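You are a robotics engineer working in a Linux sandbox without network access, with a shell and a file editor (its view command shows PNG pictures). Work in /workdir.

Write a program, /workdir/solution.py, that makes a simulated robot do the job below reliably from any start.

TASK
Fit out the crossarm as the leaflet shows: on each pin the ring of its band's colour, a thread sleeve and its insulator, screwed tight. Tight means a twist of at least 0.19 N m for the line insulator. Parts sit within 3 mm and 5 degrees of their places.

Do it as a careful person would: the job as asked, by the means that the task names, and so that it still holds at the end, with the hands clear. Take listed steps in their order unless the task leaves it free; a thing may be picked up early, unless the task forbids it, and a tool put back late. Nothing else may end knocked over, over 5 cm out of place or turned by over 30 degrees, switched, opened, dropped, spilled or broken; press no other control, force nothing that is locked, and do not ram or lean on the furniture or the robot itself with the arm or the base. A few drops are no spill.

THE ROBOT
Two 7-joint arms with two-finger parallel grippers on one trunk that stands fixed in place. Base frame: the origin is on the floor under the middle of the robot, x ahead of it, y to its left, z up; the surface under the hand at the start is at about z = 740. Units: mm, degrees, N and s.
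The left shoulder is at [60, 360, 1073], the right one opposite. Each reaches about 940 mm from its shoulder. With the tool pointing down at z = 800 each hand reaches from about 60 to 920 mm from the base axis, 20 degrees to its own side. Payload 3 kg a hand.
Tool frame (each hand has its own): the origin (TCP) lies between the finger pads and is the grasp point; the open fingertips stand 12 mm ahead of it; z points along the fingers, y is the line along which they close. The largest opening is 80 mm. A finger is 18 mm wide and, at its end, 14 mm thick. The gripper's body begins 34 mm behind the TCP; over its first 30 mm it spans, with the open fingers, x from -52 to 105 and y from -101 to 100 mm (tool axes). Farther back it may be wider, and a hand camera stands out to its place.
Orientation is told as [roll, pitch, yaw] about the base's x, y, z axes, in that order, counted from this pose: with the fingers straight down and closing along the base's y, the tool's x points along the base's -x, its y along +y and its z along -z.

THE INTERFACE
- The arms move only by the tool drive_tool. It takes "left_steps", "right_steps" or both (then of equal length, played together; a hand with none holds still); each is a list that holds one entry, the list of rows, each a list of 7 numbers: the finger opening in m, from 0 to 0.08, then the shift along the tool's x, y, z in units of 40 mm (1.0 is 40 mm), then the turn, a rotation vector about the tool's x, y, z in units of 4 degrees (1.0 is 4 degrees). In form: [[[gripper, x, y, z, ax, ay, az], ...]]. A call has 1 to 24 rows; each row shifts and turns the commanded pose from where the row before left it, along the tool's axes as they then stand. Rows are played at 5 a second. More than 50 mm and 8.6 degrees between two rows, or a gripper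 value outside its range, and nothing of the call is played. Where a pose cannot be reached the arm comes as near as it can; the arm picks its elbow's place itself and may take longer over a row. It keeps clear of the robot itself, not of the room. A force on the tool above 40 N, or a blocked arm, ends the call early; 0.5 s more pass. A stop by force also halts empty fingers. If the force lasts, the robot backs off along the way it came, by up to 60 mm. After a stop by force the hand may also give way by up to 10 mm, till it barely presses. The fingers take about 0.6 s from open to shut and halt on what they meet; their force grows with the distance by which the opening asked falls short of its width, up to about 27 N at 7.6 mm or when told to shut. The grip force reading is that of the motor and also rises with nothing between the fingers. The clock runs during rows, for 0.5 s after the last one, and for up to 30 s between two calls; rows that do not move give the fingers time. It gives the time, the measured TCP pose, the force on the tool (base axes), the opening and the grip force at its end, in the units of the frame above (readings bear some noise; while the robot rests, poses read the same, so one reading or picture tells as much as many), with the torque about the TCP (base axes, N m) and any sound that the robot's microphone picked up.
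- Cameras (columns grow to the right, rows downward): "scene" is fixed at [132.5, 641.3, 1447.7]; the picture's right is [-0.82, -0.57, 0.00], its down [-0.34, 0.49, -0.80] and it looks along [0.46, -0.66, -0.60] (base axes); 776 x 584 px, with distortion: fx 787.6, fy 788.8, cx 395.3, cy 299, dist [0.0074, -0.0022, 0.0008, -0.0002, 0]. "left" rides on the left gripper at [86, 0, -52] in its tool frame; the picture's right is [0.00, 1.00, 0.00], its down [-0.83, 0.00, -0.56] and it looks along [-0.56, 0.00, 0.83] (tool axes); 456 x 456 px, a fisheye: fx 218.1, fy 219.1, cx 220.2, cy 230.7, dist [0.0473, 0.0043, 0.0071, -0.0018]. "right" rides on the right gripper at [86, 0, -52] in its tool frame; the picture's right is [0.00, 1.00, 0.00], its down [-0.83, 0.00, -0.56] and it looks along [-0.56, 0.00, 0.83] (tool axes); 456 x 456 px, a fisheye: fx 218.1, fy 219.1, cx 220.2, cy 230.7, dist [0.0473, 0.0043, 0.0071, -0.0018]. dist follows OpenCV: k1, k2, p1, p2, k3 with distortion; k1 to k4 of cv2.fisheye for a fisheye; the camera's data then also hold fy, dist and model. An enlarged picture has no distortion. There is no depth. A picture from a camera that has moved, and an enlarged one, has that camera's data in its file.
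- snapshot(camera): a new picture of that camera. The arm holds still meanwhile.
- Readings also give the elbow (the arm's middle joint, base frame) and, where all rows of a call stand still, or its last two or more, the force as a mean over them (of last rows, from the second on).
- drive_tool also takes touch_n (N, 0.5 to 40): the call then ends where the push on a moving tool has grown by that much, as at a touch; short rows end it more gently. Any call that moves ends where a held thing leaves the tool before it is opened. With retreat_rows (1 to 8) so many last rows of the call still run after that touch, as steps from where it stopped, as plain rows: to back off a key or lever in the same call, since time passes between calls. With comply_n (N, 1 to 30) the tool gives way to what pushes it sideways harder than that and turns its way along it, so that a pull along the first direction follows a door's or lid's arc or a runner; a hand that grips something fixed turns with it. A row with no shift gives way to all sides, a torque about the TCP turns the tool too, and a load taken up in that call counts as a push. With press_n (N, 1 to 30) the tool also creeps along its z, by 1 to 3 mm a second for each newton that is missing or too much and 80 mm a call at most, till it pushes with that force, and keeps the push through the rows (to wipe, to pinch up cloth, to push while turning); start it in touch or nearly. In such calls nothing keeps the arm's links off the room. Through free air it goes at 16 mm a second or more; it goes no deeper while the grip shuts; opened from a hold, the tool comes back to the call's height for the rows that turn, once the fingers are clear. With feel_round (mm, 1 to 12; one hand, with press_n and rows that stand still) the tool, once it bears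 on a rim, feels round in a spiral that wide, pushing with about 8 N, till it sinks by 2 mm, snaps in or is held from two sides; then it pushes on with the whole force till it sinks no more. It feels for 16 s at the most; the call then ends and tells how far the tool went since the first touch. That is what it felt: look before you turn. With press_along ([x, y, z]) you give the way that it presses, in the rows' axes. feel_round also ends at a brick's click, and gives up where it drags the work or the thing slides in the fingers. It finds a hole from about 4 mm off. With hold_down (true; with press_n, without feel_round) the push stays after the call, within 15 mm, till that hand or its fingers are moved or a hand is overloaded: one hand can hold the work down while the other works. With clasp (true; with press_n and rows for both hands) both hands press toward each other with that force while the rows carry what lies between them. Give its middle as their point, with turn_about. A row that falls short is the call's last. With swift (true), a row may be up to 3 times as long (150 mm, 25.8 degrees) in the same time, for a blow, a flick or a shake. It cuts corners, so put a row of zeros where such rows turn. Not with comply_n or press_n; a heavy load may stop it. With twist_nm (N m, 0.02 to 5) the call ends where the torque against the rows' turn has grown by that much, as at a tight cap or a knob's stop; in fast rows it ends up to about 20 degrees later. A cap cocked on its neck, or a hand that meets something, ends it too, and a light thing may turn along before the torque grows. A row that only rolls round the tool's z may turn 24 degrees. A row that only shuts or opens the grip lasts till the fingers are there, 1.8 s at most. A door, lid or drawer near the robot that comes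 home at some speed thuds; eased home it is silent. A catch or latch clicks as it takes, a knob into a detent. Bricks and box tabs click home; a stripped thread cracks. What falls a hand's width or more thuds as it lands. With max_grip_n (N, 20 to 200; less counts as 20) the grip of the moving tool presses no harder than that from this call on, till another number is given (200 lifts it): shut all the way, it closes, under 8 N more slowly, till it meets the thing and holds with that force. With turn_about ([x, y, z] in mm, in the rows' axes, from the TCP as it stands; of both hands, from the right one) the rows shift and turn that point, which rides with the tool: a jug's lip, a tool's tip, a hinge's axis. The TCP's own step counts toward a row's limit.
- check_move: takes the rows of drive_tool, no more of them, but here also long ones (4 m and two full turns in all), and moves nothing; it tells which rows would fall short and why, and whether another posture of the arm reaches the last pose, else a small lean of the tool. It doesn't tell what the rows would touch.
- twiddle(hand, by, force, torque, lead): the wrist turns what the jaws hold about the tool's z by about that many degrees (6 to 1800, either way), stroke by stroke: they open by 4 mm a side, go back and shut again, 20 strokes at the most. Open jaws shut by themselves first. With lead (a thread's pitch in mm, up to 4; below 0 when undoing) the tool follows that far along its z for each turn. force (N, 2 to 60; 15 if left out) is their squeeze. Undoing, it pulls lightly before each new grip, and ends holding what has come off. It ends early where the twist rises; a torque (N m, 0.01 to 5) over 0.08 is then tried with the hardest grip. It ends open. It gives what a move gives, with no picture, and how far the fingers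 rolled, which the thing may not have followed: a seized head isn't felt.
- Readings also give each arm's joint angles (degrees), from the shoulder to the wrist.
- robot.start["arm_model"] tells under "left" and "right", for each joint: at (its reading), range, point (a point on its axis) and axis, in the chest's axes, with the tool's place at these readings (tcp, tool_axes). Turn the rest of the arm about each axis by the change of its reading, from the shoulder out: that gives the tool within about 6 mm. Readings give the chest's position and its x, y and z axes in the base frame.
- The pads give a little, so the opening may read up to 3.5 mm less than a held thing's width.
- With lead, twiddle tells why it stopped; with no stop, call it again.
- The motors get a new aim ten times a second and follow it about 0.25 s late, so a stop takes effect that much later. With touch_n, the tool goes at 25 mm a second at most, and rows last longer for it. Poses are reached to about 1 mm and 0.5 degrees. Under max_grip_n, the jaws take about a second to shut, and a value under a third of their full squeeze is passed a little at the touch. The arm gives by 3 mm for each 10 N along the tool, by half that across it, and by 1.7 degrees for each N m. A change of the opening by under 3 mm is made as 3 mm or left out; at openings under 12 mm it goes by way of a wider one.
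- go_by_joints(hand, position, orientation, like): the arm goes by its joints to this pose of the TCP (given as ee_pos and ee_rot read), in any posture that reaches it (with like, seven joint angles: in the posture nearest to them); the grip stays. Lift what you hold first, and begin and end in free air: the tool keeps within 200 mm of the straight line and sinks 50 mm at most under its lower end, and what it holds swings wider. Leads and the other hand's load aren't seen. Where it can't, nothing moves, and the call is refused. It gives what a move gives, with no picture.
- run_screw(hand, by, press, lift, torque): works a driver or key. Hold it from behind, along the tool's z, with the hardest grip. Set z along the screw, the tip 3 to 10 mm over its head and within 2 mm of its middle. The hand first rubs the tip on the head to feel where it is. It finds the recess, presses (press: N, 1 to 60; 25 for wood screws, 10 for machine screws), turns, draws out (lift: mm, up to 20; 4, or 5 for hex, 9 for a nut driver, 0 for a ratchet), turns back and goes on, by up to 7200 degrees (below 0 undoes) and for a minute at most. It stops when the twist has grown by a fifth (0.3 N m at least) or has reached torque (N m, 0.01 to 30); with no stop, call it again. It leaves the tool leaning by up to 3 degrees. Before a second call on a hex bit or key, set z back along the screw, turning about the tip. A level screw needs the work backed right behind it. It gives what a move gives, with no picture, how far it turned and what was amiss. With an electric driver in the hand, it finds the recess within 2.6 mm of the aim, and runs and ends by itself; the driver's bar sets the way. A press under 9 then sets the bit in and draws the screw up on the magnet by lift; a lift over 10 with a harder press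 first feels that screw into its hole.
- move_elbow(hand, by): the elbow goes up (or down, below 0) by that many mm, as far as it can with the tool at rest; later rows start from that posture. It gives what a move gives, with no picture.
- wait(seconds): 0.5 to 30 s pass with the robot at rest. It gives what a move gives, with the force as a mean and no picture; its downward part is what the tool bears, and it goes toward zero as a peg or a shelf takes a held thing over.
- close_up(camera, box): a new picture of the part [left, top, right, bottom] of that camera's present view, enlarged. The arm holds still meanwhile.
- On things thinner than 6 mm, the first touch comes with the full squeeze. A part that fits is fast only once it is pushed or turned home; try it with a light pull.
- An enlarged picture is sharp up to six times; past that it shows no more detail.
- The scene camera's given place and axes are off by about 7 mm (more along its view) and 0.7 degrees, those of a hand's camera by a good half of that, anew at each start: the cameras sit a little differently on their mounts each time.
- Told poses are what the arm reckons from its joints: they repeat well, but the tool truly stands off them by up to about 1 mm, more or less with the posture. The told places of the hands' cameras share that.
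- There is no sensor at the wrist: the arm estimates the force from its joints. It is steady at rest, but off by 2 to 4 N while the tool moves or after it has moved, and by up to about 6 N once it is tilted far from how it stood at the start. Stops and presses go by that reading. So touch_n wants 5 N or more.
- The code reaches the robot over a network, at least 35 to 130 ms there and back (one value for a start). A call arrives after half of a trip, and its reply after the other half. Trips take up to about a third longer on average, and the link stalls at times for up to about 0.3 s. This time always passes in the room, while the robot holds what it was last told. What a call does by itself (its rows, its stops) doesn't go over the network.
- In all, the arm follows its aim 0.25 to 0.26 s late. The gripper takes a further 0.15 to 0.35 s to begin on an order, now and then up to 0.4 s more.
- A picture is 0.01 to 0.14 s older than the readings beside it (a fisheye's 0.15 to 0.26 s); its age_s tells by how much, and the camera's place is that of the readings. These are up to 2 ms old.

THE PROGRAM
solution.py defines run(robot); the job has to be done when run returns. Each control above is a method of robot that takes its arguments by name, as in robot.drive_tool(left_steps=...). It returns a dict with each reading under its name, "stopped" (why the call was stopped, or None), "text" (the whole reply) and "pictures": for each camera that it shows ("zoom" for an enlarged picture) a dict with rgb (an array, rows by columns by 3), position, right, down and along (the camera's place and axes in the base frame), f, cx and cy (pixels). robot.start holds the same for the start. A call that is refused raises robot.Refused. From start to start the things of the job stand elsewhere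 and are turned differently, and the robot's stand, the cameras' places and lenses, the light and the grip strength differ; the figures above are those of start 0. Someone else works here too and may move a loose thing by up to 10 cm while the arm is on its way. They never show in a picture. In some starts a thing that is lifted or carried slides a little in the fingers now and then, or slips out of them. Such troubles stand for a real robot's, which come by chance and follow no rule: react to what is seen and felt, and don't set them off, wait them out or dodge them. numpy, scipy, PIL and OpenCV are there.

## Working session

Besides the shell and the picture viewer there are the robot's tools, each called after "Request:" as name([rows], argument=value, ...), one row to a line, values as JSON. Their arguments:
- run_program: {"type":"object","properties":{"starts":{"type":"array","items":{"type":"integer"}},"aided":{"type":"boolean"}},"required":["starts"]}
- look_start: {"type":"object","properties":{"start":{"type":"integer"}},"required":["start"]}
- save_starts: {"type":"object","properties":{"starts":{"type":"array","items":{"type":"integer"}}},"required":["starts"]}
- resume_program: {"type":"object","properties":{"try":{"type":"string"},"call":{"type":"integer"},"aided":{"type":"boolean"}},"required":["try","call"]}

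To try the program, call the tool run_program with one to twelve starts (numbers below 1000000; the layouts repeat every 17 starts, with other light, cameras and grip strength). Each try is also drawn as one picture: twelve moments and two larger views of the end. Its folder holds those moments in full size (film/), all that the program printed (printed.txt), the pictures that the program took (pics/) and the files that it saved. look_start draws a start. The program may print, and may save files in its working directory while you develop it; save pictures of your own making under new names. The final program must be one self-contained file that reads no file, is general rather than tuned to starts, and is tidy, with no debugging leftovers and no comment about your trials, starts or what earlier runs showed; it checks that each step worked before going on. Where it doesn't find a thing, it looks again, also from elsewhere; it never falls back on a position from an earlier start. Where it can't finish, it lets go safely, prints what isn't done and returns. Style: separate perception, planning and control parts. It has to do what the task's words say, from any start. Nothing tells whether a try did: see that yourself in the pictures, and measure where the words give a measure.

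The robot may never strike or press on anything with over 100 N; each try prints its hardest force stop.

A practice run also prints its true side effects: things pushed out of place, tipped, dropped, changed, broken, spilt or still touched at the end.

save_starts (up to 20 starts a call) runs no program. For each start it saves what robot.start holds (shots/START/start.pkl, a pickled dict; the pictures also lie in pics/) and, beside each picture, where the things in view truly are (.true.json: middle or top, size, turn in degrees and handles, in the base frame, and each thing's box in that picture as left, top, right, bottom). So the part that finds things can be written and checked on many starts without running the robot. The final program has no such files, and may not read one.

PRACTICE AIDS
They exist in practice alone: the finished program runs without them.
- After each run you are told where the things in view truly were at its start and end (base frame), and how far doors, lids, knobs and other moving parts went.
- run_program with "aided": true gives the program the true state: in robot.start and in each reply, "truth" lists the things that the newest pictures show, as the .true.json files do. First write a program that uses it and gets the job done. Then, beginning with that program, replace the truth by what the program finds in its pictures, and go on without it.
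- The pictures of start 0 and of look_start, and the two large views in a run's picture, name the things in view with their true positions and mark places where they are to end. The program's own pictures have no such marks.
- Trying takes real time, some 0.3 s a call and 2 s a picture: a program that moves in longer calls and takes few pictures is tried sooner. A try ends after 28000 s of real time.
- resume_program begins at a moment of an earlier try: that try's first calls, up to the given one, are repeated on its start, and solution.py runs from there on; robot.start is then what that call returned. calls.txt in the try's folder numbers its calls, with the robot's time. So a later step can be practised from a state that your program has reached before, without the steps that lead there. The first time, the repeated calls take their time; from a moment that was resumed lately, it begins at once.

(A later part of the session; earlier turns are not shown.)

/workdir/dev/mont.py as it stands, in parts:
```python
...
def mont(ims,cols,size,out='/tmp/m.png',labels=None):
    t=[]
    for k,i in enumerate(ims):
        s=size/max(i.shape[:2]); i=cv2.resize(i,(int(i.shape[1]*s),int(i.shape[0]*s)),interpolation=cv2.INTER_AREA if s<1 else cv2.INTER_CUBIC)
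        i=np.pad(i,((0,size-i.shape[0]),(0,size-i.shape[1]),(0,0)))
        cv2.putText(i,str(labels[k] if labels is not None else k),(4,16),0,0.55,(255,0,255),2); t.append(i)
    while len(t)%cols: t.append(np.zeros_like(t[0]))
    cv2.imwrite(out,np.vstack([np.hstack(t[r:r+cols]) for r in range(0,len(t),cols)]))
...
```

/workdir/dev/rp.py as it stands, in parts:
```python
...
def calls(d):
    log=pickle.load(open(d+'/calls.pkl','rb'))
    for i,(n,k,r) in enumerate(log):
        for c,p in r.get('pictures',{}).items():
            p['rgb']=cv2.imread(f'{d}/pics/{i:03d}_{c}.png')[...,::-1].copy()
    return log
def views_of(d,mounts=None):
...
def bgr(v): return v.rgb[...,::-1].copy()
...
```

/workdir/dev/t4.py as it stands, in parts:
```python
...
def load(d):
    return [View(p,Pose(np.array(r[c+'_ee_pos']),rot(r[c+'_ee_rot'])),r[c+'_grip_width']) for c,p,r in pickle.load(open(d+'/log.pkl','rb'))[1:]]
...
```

```bash
cd /workdir/dev; cat src/b_view.py
```

```text
# ============================================================================
# Perception
# ============================================================================

def ramp(value, zero, one):
    return np.clip((value - zero) / (one - zero), 0, 1)


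# How much a pixel looks like a material, from 0 to 1. a is log(red / green),
# b is log(green / blue) and v is log(brightness), all relative to the table.
LOOKS_LIKE = {
    "yellow": lambda a, b, v: np.minimum(ramp(b, 0.15, 0.5), ramp(np.abs(a) - 0.15 * b, 0.2, 0.08)),
    "green": lambda a, b, v: np.minimum(ramp(a, -0.13, -0.35), ramp(b, -0.2, -0.05)),
    "blue": lambda a, b, v: ramp(b + 0.4 * a, -0.35, -0.6) * (a < 0.05) * (b < -0.3),
    "red": lambda a, b, v: np.minimum(ramp(a, 0.15, 0.45), np.maximum(
        ramp(b - 0.45 * a, -0.2, -0.3), ramp(v + 0.3 * a, -0.25, -0.1) * (b < 0.03))),
    "orange": lambda a, b, v: np.minimum.reduce([ramp(a - 0.15 * b, 0.08, 0.26), ramp(b, 0.05, 0.2), np.maximum(
        ramp(v + 1.2 * a, 0.15, 0.35), ramp(b, 0.45, 0.6))]),
    "brown": lambda a, b, v: np.minimum.reduce([ramp(a, 0.1, 0.26), ramp(v + 1.2 * a, 0.45, 0.25),
                                                ramp(b, 0.65, 0.5), ramp(b - 0.45 * a, -0.35, -0.25)]),
    "white": lambda a, b, v: np.minimum.reduce([ramp(b + 0.2 * np.maximum(v, -0.4), -0.03, -0.11),
                                                ramp(b, -0.45, -0.35), ramp(np.abs(a + 0.04), 0.2, 0.12),
                                                ramp(v, -1.0, -0.75)]),
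    "table": lambda a, b, v: np.minimum.reduce([ramp(np.abs(b + 0.1 * np.maximum(v, -0.5)), 0.12, 0.06),
                                                ramp(np.abs(a - 0.01), 0.12, 0.07), ramp(v, -0.9, -0.6)]),
}


def sample(image, pixels):
    """Bilinear look-up at an array of (column, row)."""
    flat = np.asarray(pixels, np.float32).reshape(-1, 2)
    if not len(flat):
        return np.zeros(np.shape(pixels)[:-1] + image.shape[2:], image.dtype)
    rows = np.resize(flat, (-(-len(flat) // 512), 512, 2))
    out = cv2.remap(image, rows, None, cv2.INTER_LINEAR, borderMode=cv2.BORDER_REPLICATE)
    return out.reshape(-1, *image.shape[2:])[:len(flat)].reshape(np.shape(pixels)[:-1] + image.shape[2:])


class View:
    """A picture with its camera. mount corrects where the camera sits (shift, turn)."""

    def __init__(self, picture, tool=None, opening=0.0, mount=np.zeros(6), table_colour=None):
        self.picture, self.tool, self.opening = picture, tool, opening
        self.rgb = picture["rgb"]
        self.size = np.array(self.rgb.shape[1::-1])
        self.fisheye = picture.get("model") == "fisheye"
        self.focal = np.array([picture["f"], picture.get("fy", picture["f"])])
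        self.centre = np.array([picture["cx"], picture["cy"]])
        axes = np.array([picture["right"], picture["down"], picture["along"]], float).T
        self.told = Pose(np.array(picture["position"], float), Rotation.from_matrix(axes).as_matrix())
        self.set_mount(mount)
        self._looks = {}
        self.table_colour = self._measure_table() if table_colour is None else table_colour

    def set_mount(self, mount):
        self.camera = self.told @ Pose(mount[:3], Rotation.from_rotvec(mount[3:], degrees=True).as_matrix())

    def _bend(self, angle):
        k = self.picture["dist"]
        return angle * (1 + k[0] * angle ** 2 + k[1] * angle ** 4 + k[2] * angle ** 6 + k[3] * angle ** 8)

    def project(self, points):
        seen = self.camera.local(points)
        if self.fisheye:
            off = np.maximum(np.hypot(seen[..., 0], seen[..., 1]), 1e-9)
            scale = self._bend(np.minimum(np.arctan2(off, seen[..., 2]), 1.7)) / off
        else:
            scale = 1 / np.maximum(seen[..., 2], 1.0)
        return seen[..., :2] * scale[..., None] * self.focal + self.centre

    def on_level(self, pixels, z):
        """Where the rays of these pixels meet the level z."""
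        flat = (np.asarray(pixels, float) - self.centre) / self.focal
        if self.fisheye:
            off = np.maximum(np.linalg.norm(flat, axis=-1, keepdims=True), 1e-9)
            angles = np.linspace(0, 1.5, 300)
            flat = flat * np.tan(np.interp(off, self._bend(angles), angles)) / off
        rays = np.concatenate([flat, np.ones_like(flat[..., :1])], -1) @ self.camera.axes.T
        return self.camera.origin + rays * (z - self.camera.origin[2]) / np.minimum(rays[..., 2:], -1e-3)

    def pixels_per_mm(self, point):
        return self.focal[0] / np.linalg.norm(point - self.camera.origin)

    @cached_property
    def smooth(self):
        return cv2.GaussianBlur(self.rgb.astype(np.float32), (0, 0), 0.6 if "model" in self.picture else 1.0)

    @cached_property
    def _log_colour(self):
        logs = np.log(self.smooth + 6)
        return np.stack([logs[..., 0] - logs[..., 1], logs[..., 1] - logs[..., 2], logs.max(-1)], -1)

    def _measure_table(self):
        """The table's colour, as the commonest beige where the table should be."""
        grid = np.mgrid[250:900:12, -550:550:12].reshape(2, -1).T
        pixels = self.project(np.c_[grid, np.full(len(grid), TABLE_Z)])
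        colours = sample(self._log_colour, pixels[self.shows(pixels)])
        beige = colours[(np.abs(colours[:, 0] - 0.11) < 0.17) & (np.abs(colours[:, 1] - 0.28) < 0.2)]
        if len(beige) < 50:
            return np.array([0.11, 0.27, 5.0])
        bright = beige[beige[:, 2] > np.percentile(beige[:, 2], 25)]
        return np.median(bright[bright[:, 1] > np.percentile(bright[:, 1], 25)], 0)

    def looks_like(self, material):
        if material not in self._looks:
            relative = np.moveaxis(self._log_colour - self.table_colour, -1, 0)
            self._looks[material] = LOOKS_LIKE[material](*relative).astype(np.float32)
        return self._looks[material]

    def hull(self, piece):
        """The outline of a convex piece; long edges bend in a fisheye, so they are divided."""
        if self.fisheye and len(piece) <= 12:
            t = np.linspace(0, 1, 13)[:, None, None, None]
            piece = (piece[:, None] * t + piece[None] * (1 - t)).reshape(-1, 3)
        if not self.fisheye:
            piece = self._in_front(piece)
        if len(piece) < 3:
            return np.zeros((0, 2), np.float32)
        return cv2.convexHull(np.clip(self.project(piece), -2e4, 2e4).astype(np.float32))[:, 0]

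    def _in_front(self, piece, near=15.0):
        """The part of a convex piece that lies before the camera."""
        depth = self.camera.local(piece)[:, 2] - near
        before, behind = depth > 0, depth <= 0
        if not behind.any() or len(piece) > 12:
            return piece[before]
        share = depth[before, None] / (depth[before, None] - depth[None, behind])
        cuts = piece[before, None] + share[..., None] * (piece[None, behind] - piece[before, None])
        return np.vstack([piece[before], cuts.reshape(-1, 3)])

    def silhouette(self, pieces, grow=0):
        mask = np.zeros(self.rgb.shape[:2], np.uint8)
        for piece in pieces:
            for slab in self._slabs(piece):
                hull = self.hull(slab)
                if len(hull):
                    cv2.fillConvexPoly(mask, np.round(hull * 8).astype(np.int32), 1, shift=3)
        if grow:
            mask = cv2.dilate(mask, cv2.getStructuringElement(cv2.MORPH_ELLIPSE, (2 * grow + 1,) * 2))
        return mask > 0

    def _slabs(self, piece):
        """A long prism looks concave in a fisheye: cut it into short ones."""
        if not self.fisheye or len(piece) not in (6, 8):
            return [piece]
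        one, other = np.split(piece, 2)
        cuts = [one + t * (other - one) for t in np.linspace(0, 1, 2 + int(np.linalg.norm(other[0] - one[0]) / 60))]
        return [np.vstack(pair) for pair in zip(cuts, cuts[1:])]

    @cached_property
    def blind(self):
        """Pixels outside the lens's circle or covered by the camera's own hand."""
        mask = np.zeros(self.rgb.shape[:2], bool)
        if self.fisheye:
            rows, columns = np.indices(mask.shape)
            mask |= np.hypot(columns - self.centre[0], rows - self.centre[1]) > 1.19 * self.focal[0]
        if self.tool is not None:
            boxes = finger_boxes(self.opening) + [((-19, y, -60), (19, y + 34, -PALM)) for y in range(-102, 102, 34)]
            mask |= self.silhouette([self.tool.apply(box_corners(*box)) for box in boxes], grow=4)
        return mask

    def shows(self, pixels, hidden=None):
        hidden = self.blind if hidden is None else hidden | self.blind
        index = np.round(np.clip(pixels, 0, self.size - 1)).astype(int)
        return np.all((pixels >= 1) & (pixels <= self.size - 2), -1) & ~hidden[index[..., 1], index[..., 0]]

    def share(self, material, points, hidden=None):
        """How much the visible ones of these points look like the material, and how many are visible."""
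        pixels = self.project(points)
        visible = self.shows(pixels, hidden)
        total = (sample(self.looks_like(material), pixels) * visible).sum(-1)
        return total / np.maximum(visible.sum(-1), 1), visible.mean(-1)


def level_grid(xs, ys, z):
    x, y = np.meshgrid(xs, ys, indexing="ij")
    return np.stack([x, y, np.full(x.shape, z)], -1)


def level_map(views, material, grid):
    """How much each point of a grid looks like the material, as a mean over the views."""
    total, count = np.zeros(grid.shape[:-1]), np.zeros(grid.shape[:-1])
    for view in views:
        pixels = view.project(grid)
        weight = view.shows(pixels) * (np.linalg.norm(grid - view.camera.origin, axis=-1) / 400) ** -3
        total += weight * sample(view.looks_like(material), pixels)
        count += weight
    return (total / np.maximum(count, 0.15)).astype(np.float32)


def find_pins(views):
    """The four pins, in their order along the crossarm, from its coloured bands; or None."""
    grid = level_grid(np.arange(250, 1000, 4.0), np.arange(-750, 750, 4.0), BAR_TOP)
    options = []
    for colour in BAND_COLOURS:
        seen = level_map(views, colour, grid)
        score = cv2.blur(seen, (17, 11)) - cv2.blur(seen, (35, 35))
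        peaks = []
        for _ in range(6):
            i, j = np.unravel_index(score.argmax(), score.shape)
            if score[i, j] > 0.2:
                near = np.s_[max(i - 6, 0):i + 7, max(j - 6, 0):j + 7]
                weight = np.maximum(score[near] - 0.7 * score[i, j], 0)[..., None]
                peaks.append((colour, (grid[near] * weight).sum((0, 1)) / weight.sum(), score[i, j]))
            cv2.circle(score, (int(j), int(i)), 12, 0, -1)
        options.append(peaks)
    best, best_cost = None, np.inf
    for bands in itertools.product(*options):
        points = np.array([point for _, point, _ in bands])
        middle = points.mean(0)
        along = np.linalg.svd(points - middle)[2][0]
        along *= -1 if along[1] > 0 else 1
        order = np.argsort(points @ along)
        ideal = middle + (np.arange(4)[:, None] - 1.5) * PIN_SPACING * along
        misfit = np.linalg.norm(points[order] - ideal, axis=1).max()
        cost = misfit - 20 * sum(score for _, _, score in bands)
        if misfit < 20 and cost < best_cost:
            best_cost = cost
            best = [Pin(bands[k][0], Pose(at_height(point, TABLE_Z), turn(UP, bearing(along))))
                    for k, point in zip(order, ideal)]
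    return best


def find_leaflet(views, bar):
    """The leaflet's frame (middle of its front foot, x toward its back); or None."""
    away = bar.axes[:, 1] * np.sign(bar.axes[0, 1])
    across = np.linspace(-1, 1, 15) * (LEAFLET_HALF_WIDTH - 6)
    paper = np.array([(LEAFLET_LEAN * z / LEAFLET_HEIGHT, y, z) for z in (6, 14, 45) for y in across])
    around = np.array([(x, y, 0) for x in (-7, -16) for y in across]
                      + [(x, side * (LEAFLET_HALF_WIDTH + gap), 0)
                         for x in (-4, 4) for side in (-1, 1) for gap in (6, 14, 22)])
    facing = [view for view in views if np.linalg.norm((view.camera.origin - bar.origin)[:2]) < 300]
    centre, best = np.array([230.0, 0, 0]), 0.0
    for spans, steps in (((140, 220, 16), (8, 20, 4)), ((8, 20, 4), (2, 4, 1))):
        tries = centre + np.array(list(itertools.product(
            *[np.arange(-span, span + 1, step) for span, step in zip(spans, steps)])))
        origins = bar.origin + tries[:, :1] * away + tries[:, 1:2] * bar.axes[:, 0]
        axes = Rotation.from_euler("z", bearing(away) + tries[:, 2:], degrees=True).as_matrix()
        score, count = np.zeros(len(tries)), np.zeros(len(tries))
        for view in facing:
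            white, seen = view.share("white", origins[:, None] + paper @ axes.transpose(0, 2, 1))
            beside, _ = view.share("white", origins[:, None] + around @ axes.transpose(0, 2, 1))
            score += seen * (white - beside)
            count += seen
        score /= np.maximum(count, 1.0)
        k = score.argmax()
        centre, best, pose = tries[k], score[k], Pose(origins[k], axes[k])
    return pose if best > 0.35 else None
```

```bash
cd /workdir/dev; cat src/d_plan.py src/e_control.py; cat build.sh wrap.py rp.py x1.py mont.py truth.py
```

```text
# ============================================================================
# Planning
# ============================================================================

SIDE = {"left": 1, "right": -1}
SHOULDER = {hand: np.array([60.0, 360.0 * side, 1073.0]) for hand, side in SIDE.items()}
WRIST_BEHIND, WRIST_ASIDE, WRIST_REACH = 207.0, 88.0, (290.0, 700.0)
ROLL_MIDDLE, ROLL_HALF_RANGE = 45.0, 145.0


def tool_pose(point, yaw, lean=np.zeros(3)):
    """The tool pointing down, turned by yaw, then leaned by a level rotation vector."""
    return Pose(np.array(point, float),
                Rotation.from_rotvec(lean, degrees=True).as_matrix() @ turn(UP, yaw) @ TOOL_DOWN)


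def middle_yaw(hand, point):
    """The yaw at which the wrist's last joint is in the middle of its range."""
    return bearing(point - SHOULDER[hand]) - SIDE[hand] * ROLL_MIDDLE


def lean_and_yaw(hand, pose):
    lean = shortest_turn(-UP, pose.axis)
    middle = middle_yaw(hand, pose.origin)
    yaw = middle + wrap(bearing(-lean.T @ pose.axes[:, 0]) - middle)
    return Rotation.from_matrix(lean).as_rotvec(degrees=True), yaw


def wrist_of(hand, pose):
    flange = pose.origin - WRIST_BEHIND * pose.axis
    inward = SHOULDER[hand] - flange
    return flange + WRIST_ASIDE * unit(inward - (inward @ pose.axis) * pose.axis)


def reaches(hand, pose):
    stretch = np.linalg.norm(wrist_of(hand, pose) - SHOULDER[hand])
    roll = lean_and_yaw(hand, pose)[1] - middle_yaw(hand, pose.origin)
    return WRIST_REACH[0] < stretch < WRIST_REACH[1] and abs(roll) < ROLL_HALF_RANGE


# ============================================================================
# Control
# ============================================================================

class Trouble(Exception):
    """A step did not go as it should."""


class Link:
    """The connection to the robot, with its latest readings."""

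    def __init__(self, robot):
        self.robot, self.readings = robot, robot.start

    def call(self, control, **arguments):
        reply = getattr(self.robot, control)(**arguments)
        if "left_ee_pos" in reply:
            self.readings = reply
        return reply


def eased(count):
    """Shares of a way, from just after 0 to 1, that start and end slowly."""
    steps = np.minimum(np.minimum(np.arange(count) + 1, count - np.arange(count)) / 3, 1)
    return np.cumsum(steps) / steps.sum()


class Arm:
    """One arm with its gripper and camera."""
    ROWS_PER_CALL, ROW_SHIFT, ROW_TURN = 24, 45.0, 8.0

    def __init__(self, link, hand):
        self.link, self.hand = link, hand
        self.aim, self.aim_weight = self.pose, 3
        self.opening = 80.0
        picture = link.readings["pictures"][hand]
        first = View(picture, self.pose, self.width)
        self.lens, self.camera_in_tool = picture, self.pose.inverse() @ first.told
        self.mount, self.table_colour = np.zeros(6), first.table_colour

    # ---- readings

    def _read(self, name):
        return np.array(self.link.readings[f"{self.hand}_{name}"], float)

    @property
    def pose(self):
        return Pose(self._read("ee_pos"),
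                    Rotation.from_euler("xyz", self._read("ee_rot"), degrees=True).as_matrix() @ TOOL_DOWN)

    @property
    def width(self):
        return float(self._read("grip_width"))

    @property
    def force(self):
        return self._read("contact_force")

    @property
    def twist(self):
        """The torque against a clockwise turn, seen from above."""
        return float(self._read("moment")[2])

    def holds(self, kind):
        return self.opening == 0 and abs(self.width - GRIP_WIDTH[kind] + 1) < 4

    # ---- pictures

    def wide_view(self):
        picture = self.link.call("snapshot", camera=self.hand)["pictures"][self.hand]
        view = View(picture, self.pose, self.width, self.mount)
        self.table_colour = view.table_colour
        return view

    def close_view(self, points, margin):
        """An enlarged picture that shows these points with so many mm around them."""
        camera = self.pose @ self.camera_in_tool
        now = dict(self.lens, position=camera.origin, **dict(zip(("right", "down", "along"), camera.axes.T)))
        wide = View(now, mount=self.mount, table_colour=self.table_colour)
        pixels = wide.project(points)
        low, high = pixels.min(0), pixels.max(0)
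        half = (high - low).max() / 2 + margin * wide.pixels_per_mm(np.mean(points, 0))
        half = np.clip(half, wide.size[0] / 12, wide.size[0] / 3)
        middle = np.clip((low + high) / 2, half, wide.size - half)
        box = [int(edge) for edge in (*(middle - half), *(middle + half))]
        picture = self.link.call("close_up", camera=self.hand, box=box)["pictures"]["zoom"]
        return View(picture, self.pose, self.width, self.mount, self.table_colour)

    # ---- motion

    def _way(self, start, goal, step, ease):
        """Poses from start to goal; the wrist rolls the way round that its joint allows."""
        (lean0, yaw0), (lean1, yaw1) = (lean_and_yaw(self.hand, pose) for pose in (start, goal))
        size = max(np.linalg.norm(goal.origin - start.origin) / step,
                   np.hypot(yaw1 - yaw0, np.linalg.norm(lean1 - lean0) * 1.3) / self.ROW_TURN)
        for count in itertools.count(max(1, int(np.ceil(size)))):
            shares = eased(count) if ease else np.arange(1, count + 1) / count
            if np.diff(shares, prepend=0).max() * size <= 1.001:
                return [tool_pose(start.origin + s * (goal.origin - start.origin),
                                  yaw0 + s * (yaw1 - yaw0), lean0 + s * (lean1 - lean0)) for s in shares]

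    def _row(self, start, goal):
        step = start.inverse() @ goal
        return [float(value) for value in (self.opening / 1000, *step.origin / 40,
                                           *Rotation.from_matrix(step.axes).as_rotvec(degrees=True) / 4)]

    def drive(self, rows, **options):
        return self.link.call("drive_tool", **{f"{self.hand}_steps": [rows]}, **options)

    def still_rows(self, count):
        return [self._row(self.aim, self.aim)] * count

    def lose_aim(self):
        """After a call that moved the commanded pose by itself, start from the measured one."""
        self.aim, self.aim_weight = self.pose, 1

    def _track_aim(self):
        """The commanded pose isn't told, so it is averaged from the poses reached in free air."""
        shift = self.pose.origin - self.aim.origin
        roll = Rotation.from_matrix(self.pose.axes @ self.aim.axes.T).as_rotvec()
        if np.linalg.norm(shift) > 2.5 or np.degrees(np.linalg.norm(roll)) > 1.2:
            return self.lose_aim()
        self.aim_weight = min(self.aim_weight + 1, 5)
        self.aim = Pose(self.aim.origin + shift / self.aim_weight,
                        Rotation.from_rotvec(roll / self.aim_weight).as_matrix() @ self.aim.axes)

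    def move(self, *goals, step=ROW_SHIFT, touch=None):
        """Go through the goals on straight lines. With touch (N), tell whether it was met."""
        way = [self.aim]
        for goal in goals:
            way += self._way(way[-1], goal, step, ease=touch is None)
        options = {} if touch is None else {"touch_n": touch}
        for first in range(0, len(way) - 1, self.ROWS_PER_CALL):
            poses = way[first:first + self.ROWS_PER_CALL + 1]
            reply = self.drive([self._row(*pair) for pair in zip(poses, poses[1:])], **options)
            if reply["stopped"]:
                self.lose_aim()
                if touch is not None and "force" in reply["stopped"]:
                    return True
                raise Trouble(f"the {self.hand} arm was stopped: {reply['stopped']}")
            self.aim = poses[-1]
        if np.linalg.norm(self.pose.origin - self.aim.origin) > 4 and "out of reach" not in reply["text"]:
            self.drive(self.still_rows(3))
        missed = np.linalg.norm(self.pose.origin - self.aim.origin)
        askew = np.degrees(Rotation.from_matrix(self.pose.axes @ self.aim.axes.T).magnitude())
        self._track_aim()
        if missed > 8 or askew > 4:
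            raise Trouble(f"the {self.hand} arm fell short by {missed:.0f} mm and {askew:.0f} degrees")
        return False

    def travel(self, goal, height, step=ROW_SHIFT):
        """Up to the height, across, and down to the goal."""
        height = max(height, goal.origin[2])
        goals = [self.aim.at_height(height)] if self.aim.origin[2] < height - 3 else []
        goals.append(goal.at_height(height))
        if height > goal.origin[2] + 1:
            goals.append(goal)
        self.move(*goals, step=step)

    def settle(self, goal, within=0.45):
        """Nudge the tool till it is measured over the goal; friction holds it back a little."""
        for _ in range(4):
            miss = at_height(goal.origin - self.pose.origin, 0)
            if np.linalg.norm(miss) < within:
                return
            self.drive([self._row(self.aim, self.aim.shifted(0.7 * miss))] + self.still_rows(1))
            self.aim = self.aim.shifted(0.7 * miss)

    def set_opening(self, opening):
        """Open to so many mm; 0 grips."""
        if opening != self.opening:
            self.opening = float(opening)
            self.drive(self.still_rows(1))


#!/bin/bash
# build.sh [final | experiment.py]
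cd /workdir/dev
if [ "$1" = final ]; then cat src/*.py | grep -v '^ *DBG(' > ../solution.py
else cat src/*.py $1 wrap.py > ../solution.py; fi
python3 -m py_compile ../solution.py && rm -rf ../__pycache__


# ---- development wrapper
import pickle as _pk, sys as _sys, time as _time, traceback as _tb
class _Logged:
    def __init__(s, robot):
        s._r = robot; s.start = robot.start; s.Refused = robot.Refused; s.log = [("start", {}, s._slim(robot.start))]
    def _slim(s, r):
        r = dict(r); r["pictures"] = {c: {k: v for k, v in p.items() if k != "rgb"} for c, p in r.get("pictures", {}).items()}; return r
    def __getattr__(s, name):
        def f(**k):
            try: r = getattr(s._r, name)(**k)
            except s.Refused as e:
                s.log.append((name, k, {"refused": str(e)})); raise
            s.log.append((name, k, s._slim(r))); return r
        return f
_run = run
_L = None
def DBG(*a):
    _f.write("[%d] " % (len(_L.log) - 1) + " ".join(str(np.round(x, 2)) if isinstance(x, (np.ndarray, float, np.floating)) else str(x) for x in a) + "\n"); _f.flush()
def run(robot):
    global _L, _f
    _L = _Logged(robot); _f = open("debug.txt", "w")
    try: _run(_L)
    finally: _pk.dump(_L.log, open("calls.pkl", "wb"))
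import glob,pickle,time,sys,os
from mont import mont
from truth import truth
def DBG(*a): pass
for f in sorted(glob.glob('/workdir/dev/src/*.py')): exec(compile(open(f).read(),f,'exec'))
np.set_printoptions(precision=2,suppress=True,linewidth=170)
def rot(rpy): return Rotation.from_euler('xyz',rpy,degrees=True).as_matrix()@TOOL_DOWN
def calls(d):
    log=pickle.load(open(d+'/calls.pkl','rb'))
    for i,(n,k,r) in enumerate(log):
        for c,p in r.get('pictures',{}).items():
            p['rgb']=cv2.imread(f'{d}/pics/{i:03d}_{c}.png')[...,::-1].copy()
    return log
def views_of(d,mounts=None):
    out={};tc={}
    for i,(n,k,r) in enumerate(calls(d)):
        if 'left_ee_pos' in r: last=r
        if n in('snapshot','close_up') and k['camera']!='scene':
            h=k['camera'];p=list(r['pictures'].values())[0]
            v=View(p,Pose(np.array(last[h+'_ee_pos']),rot(last[h+'_ee_rot'])),last[h+'_grip_width'],mounts[h] if mounts else np.zeros(6),tc.get(h) if n=='close_up' else None)
            tc[h]=v.table_colour; v.hand=h; v.call=i; out[i]=v
    return out
COL={'yellow':(0,255,255),'green':(0,255,0),'blue':(255,0,0),'red':(0,0,255),'orange':(0,140,255),'brown':(20,50,120),'white':(255,255,255),'table':(60,90,90)}
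def classes(v):
    o=np.zeros_like(v.rgb)
    for k in list(COL)[::-1]: o[v.looks_like(k)>.5]=COL[k]
    return o
def bgr(v): return v.rgb[...,::-1].copy()
def draw(im,v,pieces,col=(255,0,255)):
    cv2.drawContours(im,cv2.findContours(v.silhouette(pieces).astype(np.uint8),cv2.RETR_LIST,1)[0],-1,col,1); return im
def run(robot):
    link=Link(robot); arms={h:Arm(link,h) for h in HANDS}
    park={h:tool_pose([330,560*SIDE[h],1100],0) for h in HANDS}
    for h in HANDS: arms[h].travel(park[h],1100)
    views=[]
    for h in HANDS:
        for x,y in ((480,330),(670,80)):
            arms[h].move(tool_pose([x,y*SIDE[h],1100],0)); views.append(arms[h].wide_view())
        arms[h].move(park[h])
    pins=find_pins(views); DBG([p.pose.origin for p in pins])
    for h in HANDS:
        a=arms[h]
        for pin in pins:
            P=pin.pose.origin; m=middle_yaw(h,P)+SIDE[h]*20
            if not reaches(h,tool_pose(at_height(P,1000),m)): continue
            for dy,off,z in ((90,(0,0),925),(0,(0,0),925),(-90,(0,0),925),(-45,(20,60),950),(45,(-30,-60),960),(0,(50,0),930)):
                g=tool_pose(at_height(P,z),m+dy); g=g.shifted(g.axes@[*off,0])
                if not reaches(h,g): continue
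                a.move(g); DBG(h,pin.colour,a.pose.origin-g.origin,a.aim.origin-g.origin,link.readings[h+'_joint angles'])
                a.close_view(np.vstack([pin.pose.apply(box_corners((-34,-20,30),(34,20,52))),at_height(P,PIN_TOP+8)]),6)
        a.travel(park[h],1100)
import sys,cv2,numpy as np,pickle
def mont(ims,cols,size,out='/tmp/m.png',labels=None):
    t=[]
    for k,i in enumerate(ims):
        s=size/max(i.shape[:2]); i=cv2.resize(i,(int(i.shape[1]*s),int(i.shape[0]*s)),interpolation=cv2.INTER_AREA if s<1 else cv2.INTER_CUBIC)
        i=np.pad(i,((0,size-i.shape[0]),(0,size-i.shape[1]),(0,0)))
        cv2.putText(i,str(labels[k] if labels is not None else k),(4,16),0,0.55,(255,0,255),2); t.append(i)
    while len(t)%cols: t.append(np.zeros_like(t[0]))
    cv2.imwrite(out,np.vstack([np.hstack(t[r:r+cols]) for r in range(0,len(t),cols)]))
if __name__=='__main__':
    log=pickle.load(open(sys.argv[1]+'/log.pkl','rb')); ids=eval(sys.argv[2]) if sys.argv[2]!='all' else range(len(log))
    mont([log[i][1]['rgb'][...,::-1].copy() for i in ids],int(sys.argv[3]),int(sys.argv[4]),labels=list(ids))
import json,numpy as np
def truth(i):
    th={}
    for c in ['scene','left','right']:
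        for t in json.load(open(f'/workdir/shots/{i%17}/pics/000_{c}.true.json'))['things']: th[(t['name'],tuple(t['centre']))]=t
    return list(th.values())
```

```bash
cd /workdir/dev; head -30 ../runs/012_start0/debug.txt | cut -c1-150; python3 -c "
from rp import *
V=views_of('/workdir/runs/012_start0')
print(list(V))
ks=list(V)[:16]
mont([bgr(V[k]) for k in ks],4,380,labels=ks)
"
```

```text
[12] [array([564.46005015, 268.4507392 , 740.        ]), array([565.9656022,  68.456406 , 740.       ]), array([ 567.47115425, -131.53792721,  740.   
[13] left yellow [-0.16 -0.15 -0.3 ] [-0.03 -0.03 -0.06] [1.9, 6.7, 8.4, 134.1, -1.9, 39.5, 66.6]
[15] left yellow [-0.16  0.55  0.  ] [-0.03  0.11  0.  ] [-3.6, 6.7, 13.8, 134.3, -2.4, 39.1, -23.4]
[17] left yellow [0.04 0.25 0.2 ] [0.01 0.05 0.04] [-9.2, 7.0, 19.4, 134.2, -3.7, 39.3, -112.6]
[19] left yellow [0.17 0.01 0.4 ] [0.03 0.   0.08] [-7.1, 11.8, 13.7, 122.7, -3.9, 46.0, -71.0]
[21] left yellow [-0.15 -0.27  0.1 ] [-0.03 -0.05  0.02] [6.5, 10.5, 8.7, 122.7, -2.4, 46.8, 26.6]
[23] left yellow [-0.05  0.37 -0.4 ] [-0.01  0.07 -0.08] [0.1, -0.6, 7.5, 142.9, 0.3, 37.5, -28.0]
[25] left green [ 0.03  0.34 -0.2 ] [ 0.01  0.07 -0.04] [18.8, 17.2, 11.5, 119.2, -5.0, 44.2, 68.7]
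[27] left green [ 0.13 -0.06 -0.3 ] [ 0.03 -0.01 -0.06] [7.3, 18.3, 23.4, 119.1, -10.5, 44.4, -17.9]
[29] left green [-0.27  0.34 -0.2 ] [-0.05  0.07 -0.04] [-5.2, 20.8, 36.4, 118.8, -17.4, 45.7, -103.0]
[31] left green [-0.32  0.31  0.  ] [-0.06  0.06  0.  ] [1.3, 24.9, 27.6, 106.1, -13.9, 52.6, -64.9]
[33] left green [-0.35 -0.67 -0.6 ] [-0.07 -0.13 -0.12] [19.8, 22.2, 15.7, 106.4, -7.5, 52.3, 28.9]
[35] left green [-0.15  0.61 -0.1 ] [-0.03  0.12 -0.02] [7.5, 10.3, 20.2, 129.0, -5.3, 41.2, -23.5]
[37] left red [-0.47  0.14  0.  ] [-0.09  0.03  0.  ] [34.2, 37.0, 12.4, 87.6, -8.9, 56.4, 69.6]
[39] left red [-0.37 -0.06 -0.2 ] [-0.07 -0.01 -0.04] [22.8, 39.6, 27.0, 87.2, -20.2, 57.9, -14.0]
[41] left red [-0.27 -0.06  0.  ] [-0.05 -0.01  0.  ] [11.8, 45.0, 42.4, 86.3, -32.8, 61.5, -97.5]
[43] left red [-0.51  0.57  0.  ] [-0.1   0.11  0.  ] [20.6, 50.5, 32.8, 66.8, -26.2, 69.9, -61.4]
[45] left red [-0.07 -0.34 -0.2 ] [-0.01 -0.07 -0.04] [35.6, 46.6, 18.7, 67.1, -14.5, 68.4, 29.9]
[47] left red [-0.02 -0.17 -0.1 ] [-0.   -0.03 -0.02] [17.0, 31.5, 29.0, 100.2, -18.7, 52.8, -15.4]
[50] right green [-0.97 -0.46 -0.5 ] [-0.19 -0.09 -0.1 ] [31.3, 29.2, 10.2, 100.4, -6.4, 51.0, -111.1]
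[52] right green [-1.17 -0.56 -1.1 ] [-0.23 -0.11 -0.22] [44.8, 29.0, -5.2, 100.3, 3.6, 51.0, -27.2]
[54] right green [-0.37 -0.66 -1.  ] [-0.07 -0.13 -0.2 ] [58.3, 30.5, -20.5, 100.3, 13.4, 51.5, 56.6]
[56] right green [-0.53 -0.92 -0.6 ] [-0.11 -0.18 -0.12] [55.7, 28.0, -11.5, 98.3, 6.6, 54.2, 21.3]
[58] right green [-0.17 -0.18 -0.7 ] [-0.03 -0.04 -0.14] [39.2, 38.8, 2.2, 78.4, -1.5, 62.9, -68.6]
[60] right green [-0.14 -0.45 -0.5 ] [-0.03 -0.09 -0.1 ] [42.7, 21.4, -4.8, 111.5, 2.7, 47.1, -28.6]
[62] right red [-0.07 -0.26 -1.  ] [-0.01 -0.05 -0.2 ] [22.5, 13.0, 1.6, 125.2, -0.2, 42.0, -115.3]
[64] right red [-0.37 -0.46 -0.8 ] [-0.07 -0.09 -0.16] [34.1, 13.1, -10.1, 125.4, 3.6, 41.8, -27.7]
[66] right red [-0.07 -0.46 -0.5 ] [-0.01 -0.09 -0.1 ] [42.7, 13.6, -18.7, 125.1, 6.5, 42.3, 60.5]
[68] right red [-0.09  0.08 -0.2 ] [-0.02  0.02 -0.04] [41.8, 11.4, -11.2, 123.3, 2.7, 45.7, 25.0]
[70] right red [-0.69 -0.11 -1.  ] [-0.14 -0.02 -0.2 ] [29.3, 19.7, -4.6, 109.2, 1.7, 51.2, -70.4][ WARN:0@0.417] global loadsave.cpp:275 findDecoder imread_('/workdir/runs/012_start0/pics/004_left.png'): can't open/read file: check file path/integrity
Traceback (most recent call last):
  File "<string>", line 3, in <module>
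    V=views_of('/workdir/runs/012_start0')
  File "/workdir/dev/rp.py", line 16, in views_of
    for i,(n,k,r) in enumerate(calls(d)):
                               ~~~~~^^^
  File "/workdir/dev/rp.py", line 12, in calls
    p['rgb']=cv2.imread(f'{d}/pics/{i:03d}_{c}.png')[...,::-1].copy()
             ~~~~~~~~~~~~~~~~~~~~~~~~~~~~~~~~~~~~~~~^^^^^^^^^^
TypeError: 'NoneType' object is not subscriptable
```

```bash
cd /workdir/runs/012_start0; ls pics | head -40 | tr '\n' ' '; head -20 calls.txt | cut -c1-120; ls
```

```text
000_left.json 000_left.png 000_right.json 000_right.png 000_scene.json 000_scene.png 005_left.json 005_left.png 007_left.json 007_left.png 011_right.json 011_right.png 013_right.json 013_right.png 017_zoom.json 017_zoom.png 020_zoom.json 020_zoom.png 022_zoom.json 022_zoom.png 025_zoom.json 025_zoom.png 027_zoom.json 027_zoom.png 030_zoom.json 030_zoom.png 032_zoom.json 032_zoom.png 035_zoom.json 035_zoom.png 037_zoom.json 037_zoom.png 040_zoom.json 040_zoom.png 042_zoom.json 042_zoom.png 045_zoom.json 045_zoom.png 047_zoom.json 047_zoom.png 1 3.8 s drive_tool
2 6.0 s drive_tool
3 8.4 s drive_tool
4 8.4 s snapshot
5 10.9 s drive_tool
6 10.9 s snapshot
7 14.7 s drive_tool
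8 17.1 s drive_tool
9 17.2 s snapshot
10 19.6 s drive_tool
11 19.7 s snapshot
12 23.6 s drive_tool
13 26.8 s drive_tool
14 26.9 s close_up
15 30.2 s drive_tool
16 30.3 s close_up
17 33.7 s drive_tool
18 33.8 s close_up
19 36.0 s drive_tool
20 36.0 s close_up
calls.pkl
calls.txt
debug.txt
film
film.png
pics
printed.txt
solution.py
```

```bash
cd /workdir/dev; python3 - <<'E'
s=open('rp.py').read()
old=s[s.index("def calls(d):"):s.index("def views_of")]
new='''def calls(d):
    log=pickle.load(open(d+'/calls.pkl','rb'))
    files={}
    for f in sorted(glob.glob(d+'/pics/*.png'),key=lambda f:int(os.path.basename(f).split('_')[0])): files.setdefault(f[:-4].split('_')[-1],[]).append(f)
    for i,(n,k,r) in enumerate(log):
        for c,p in r.get('pictures',{}).items():
            p['file']=files[c].pop(0); p['rgb']=cv2.imread(p['file'])[...,::-1].copy()
    return log
'''
open('rp.py','w').write(s.replace(old,new))
E
python3 -c "
from rp import *
V=views_of('/workdir/runs/012_start0')
print(list(V))
ks=list(V)[:16]
mont([bgr(V[k]) for k in ks],4,380,labels=ks)
"
```

```text
[4, 6, 9, 11, 14, 16, 18, 20, 22, 24, 26, 28, 30, 32, 34, 36, 38, 40, 42, 44, 46, 48, 51, 53, 55, 57, 59, 61, 63, 65, 67, 69, 71, 73, 75, 77, 79, 81, 83, 85]
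```

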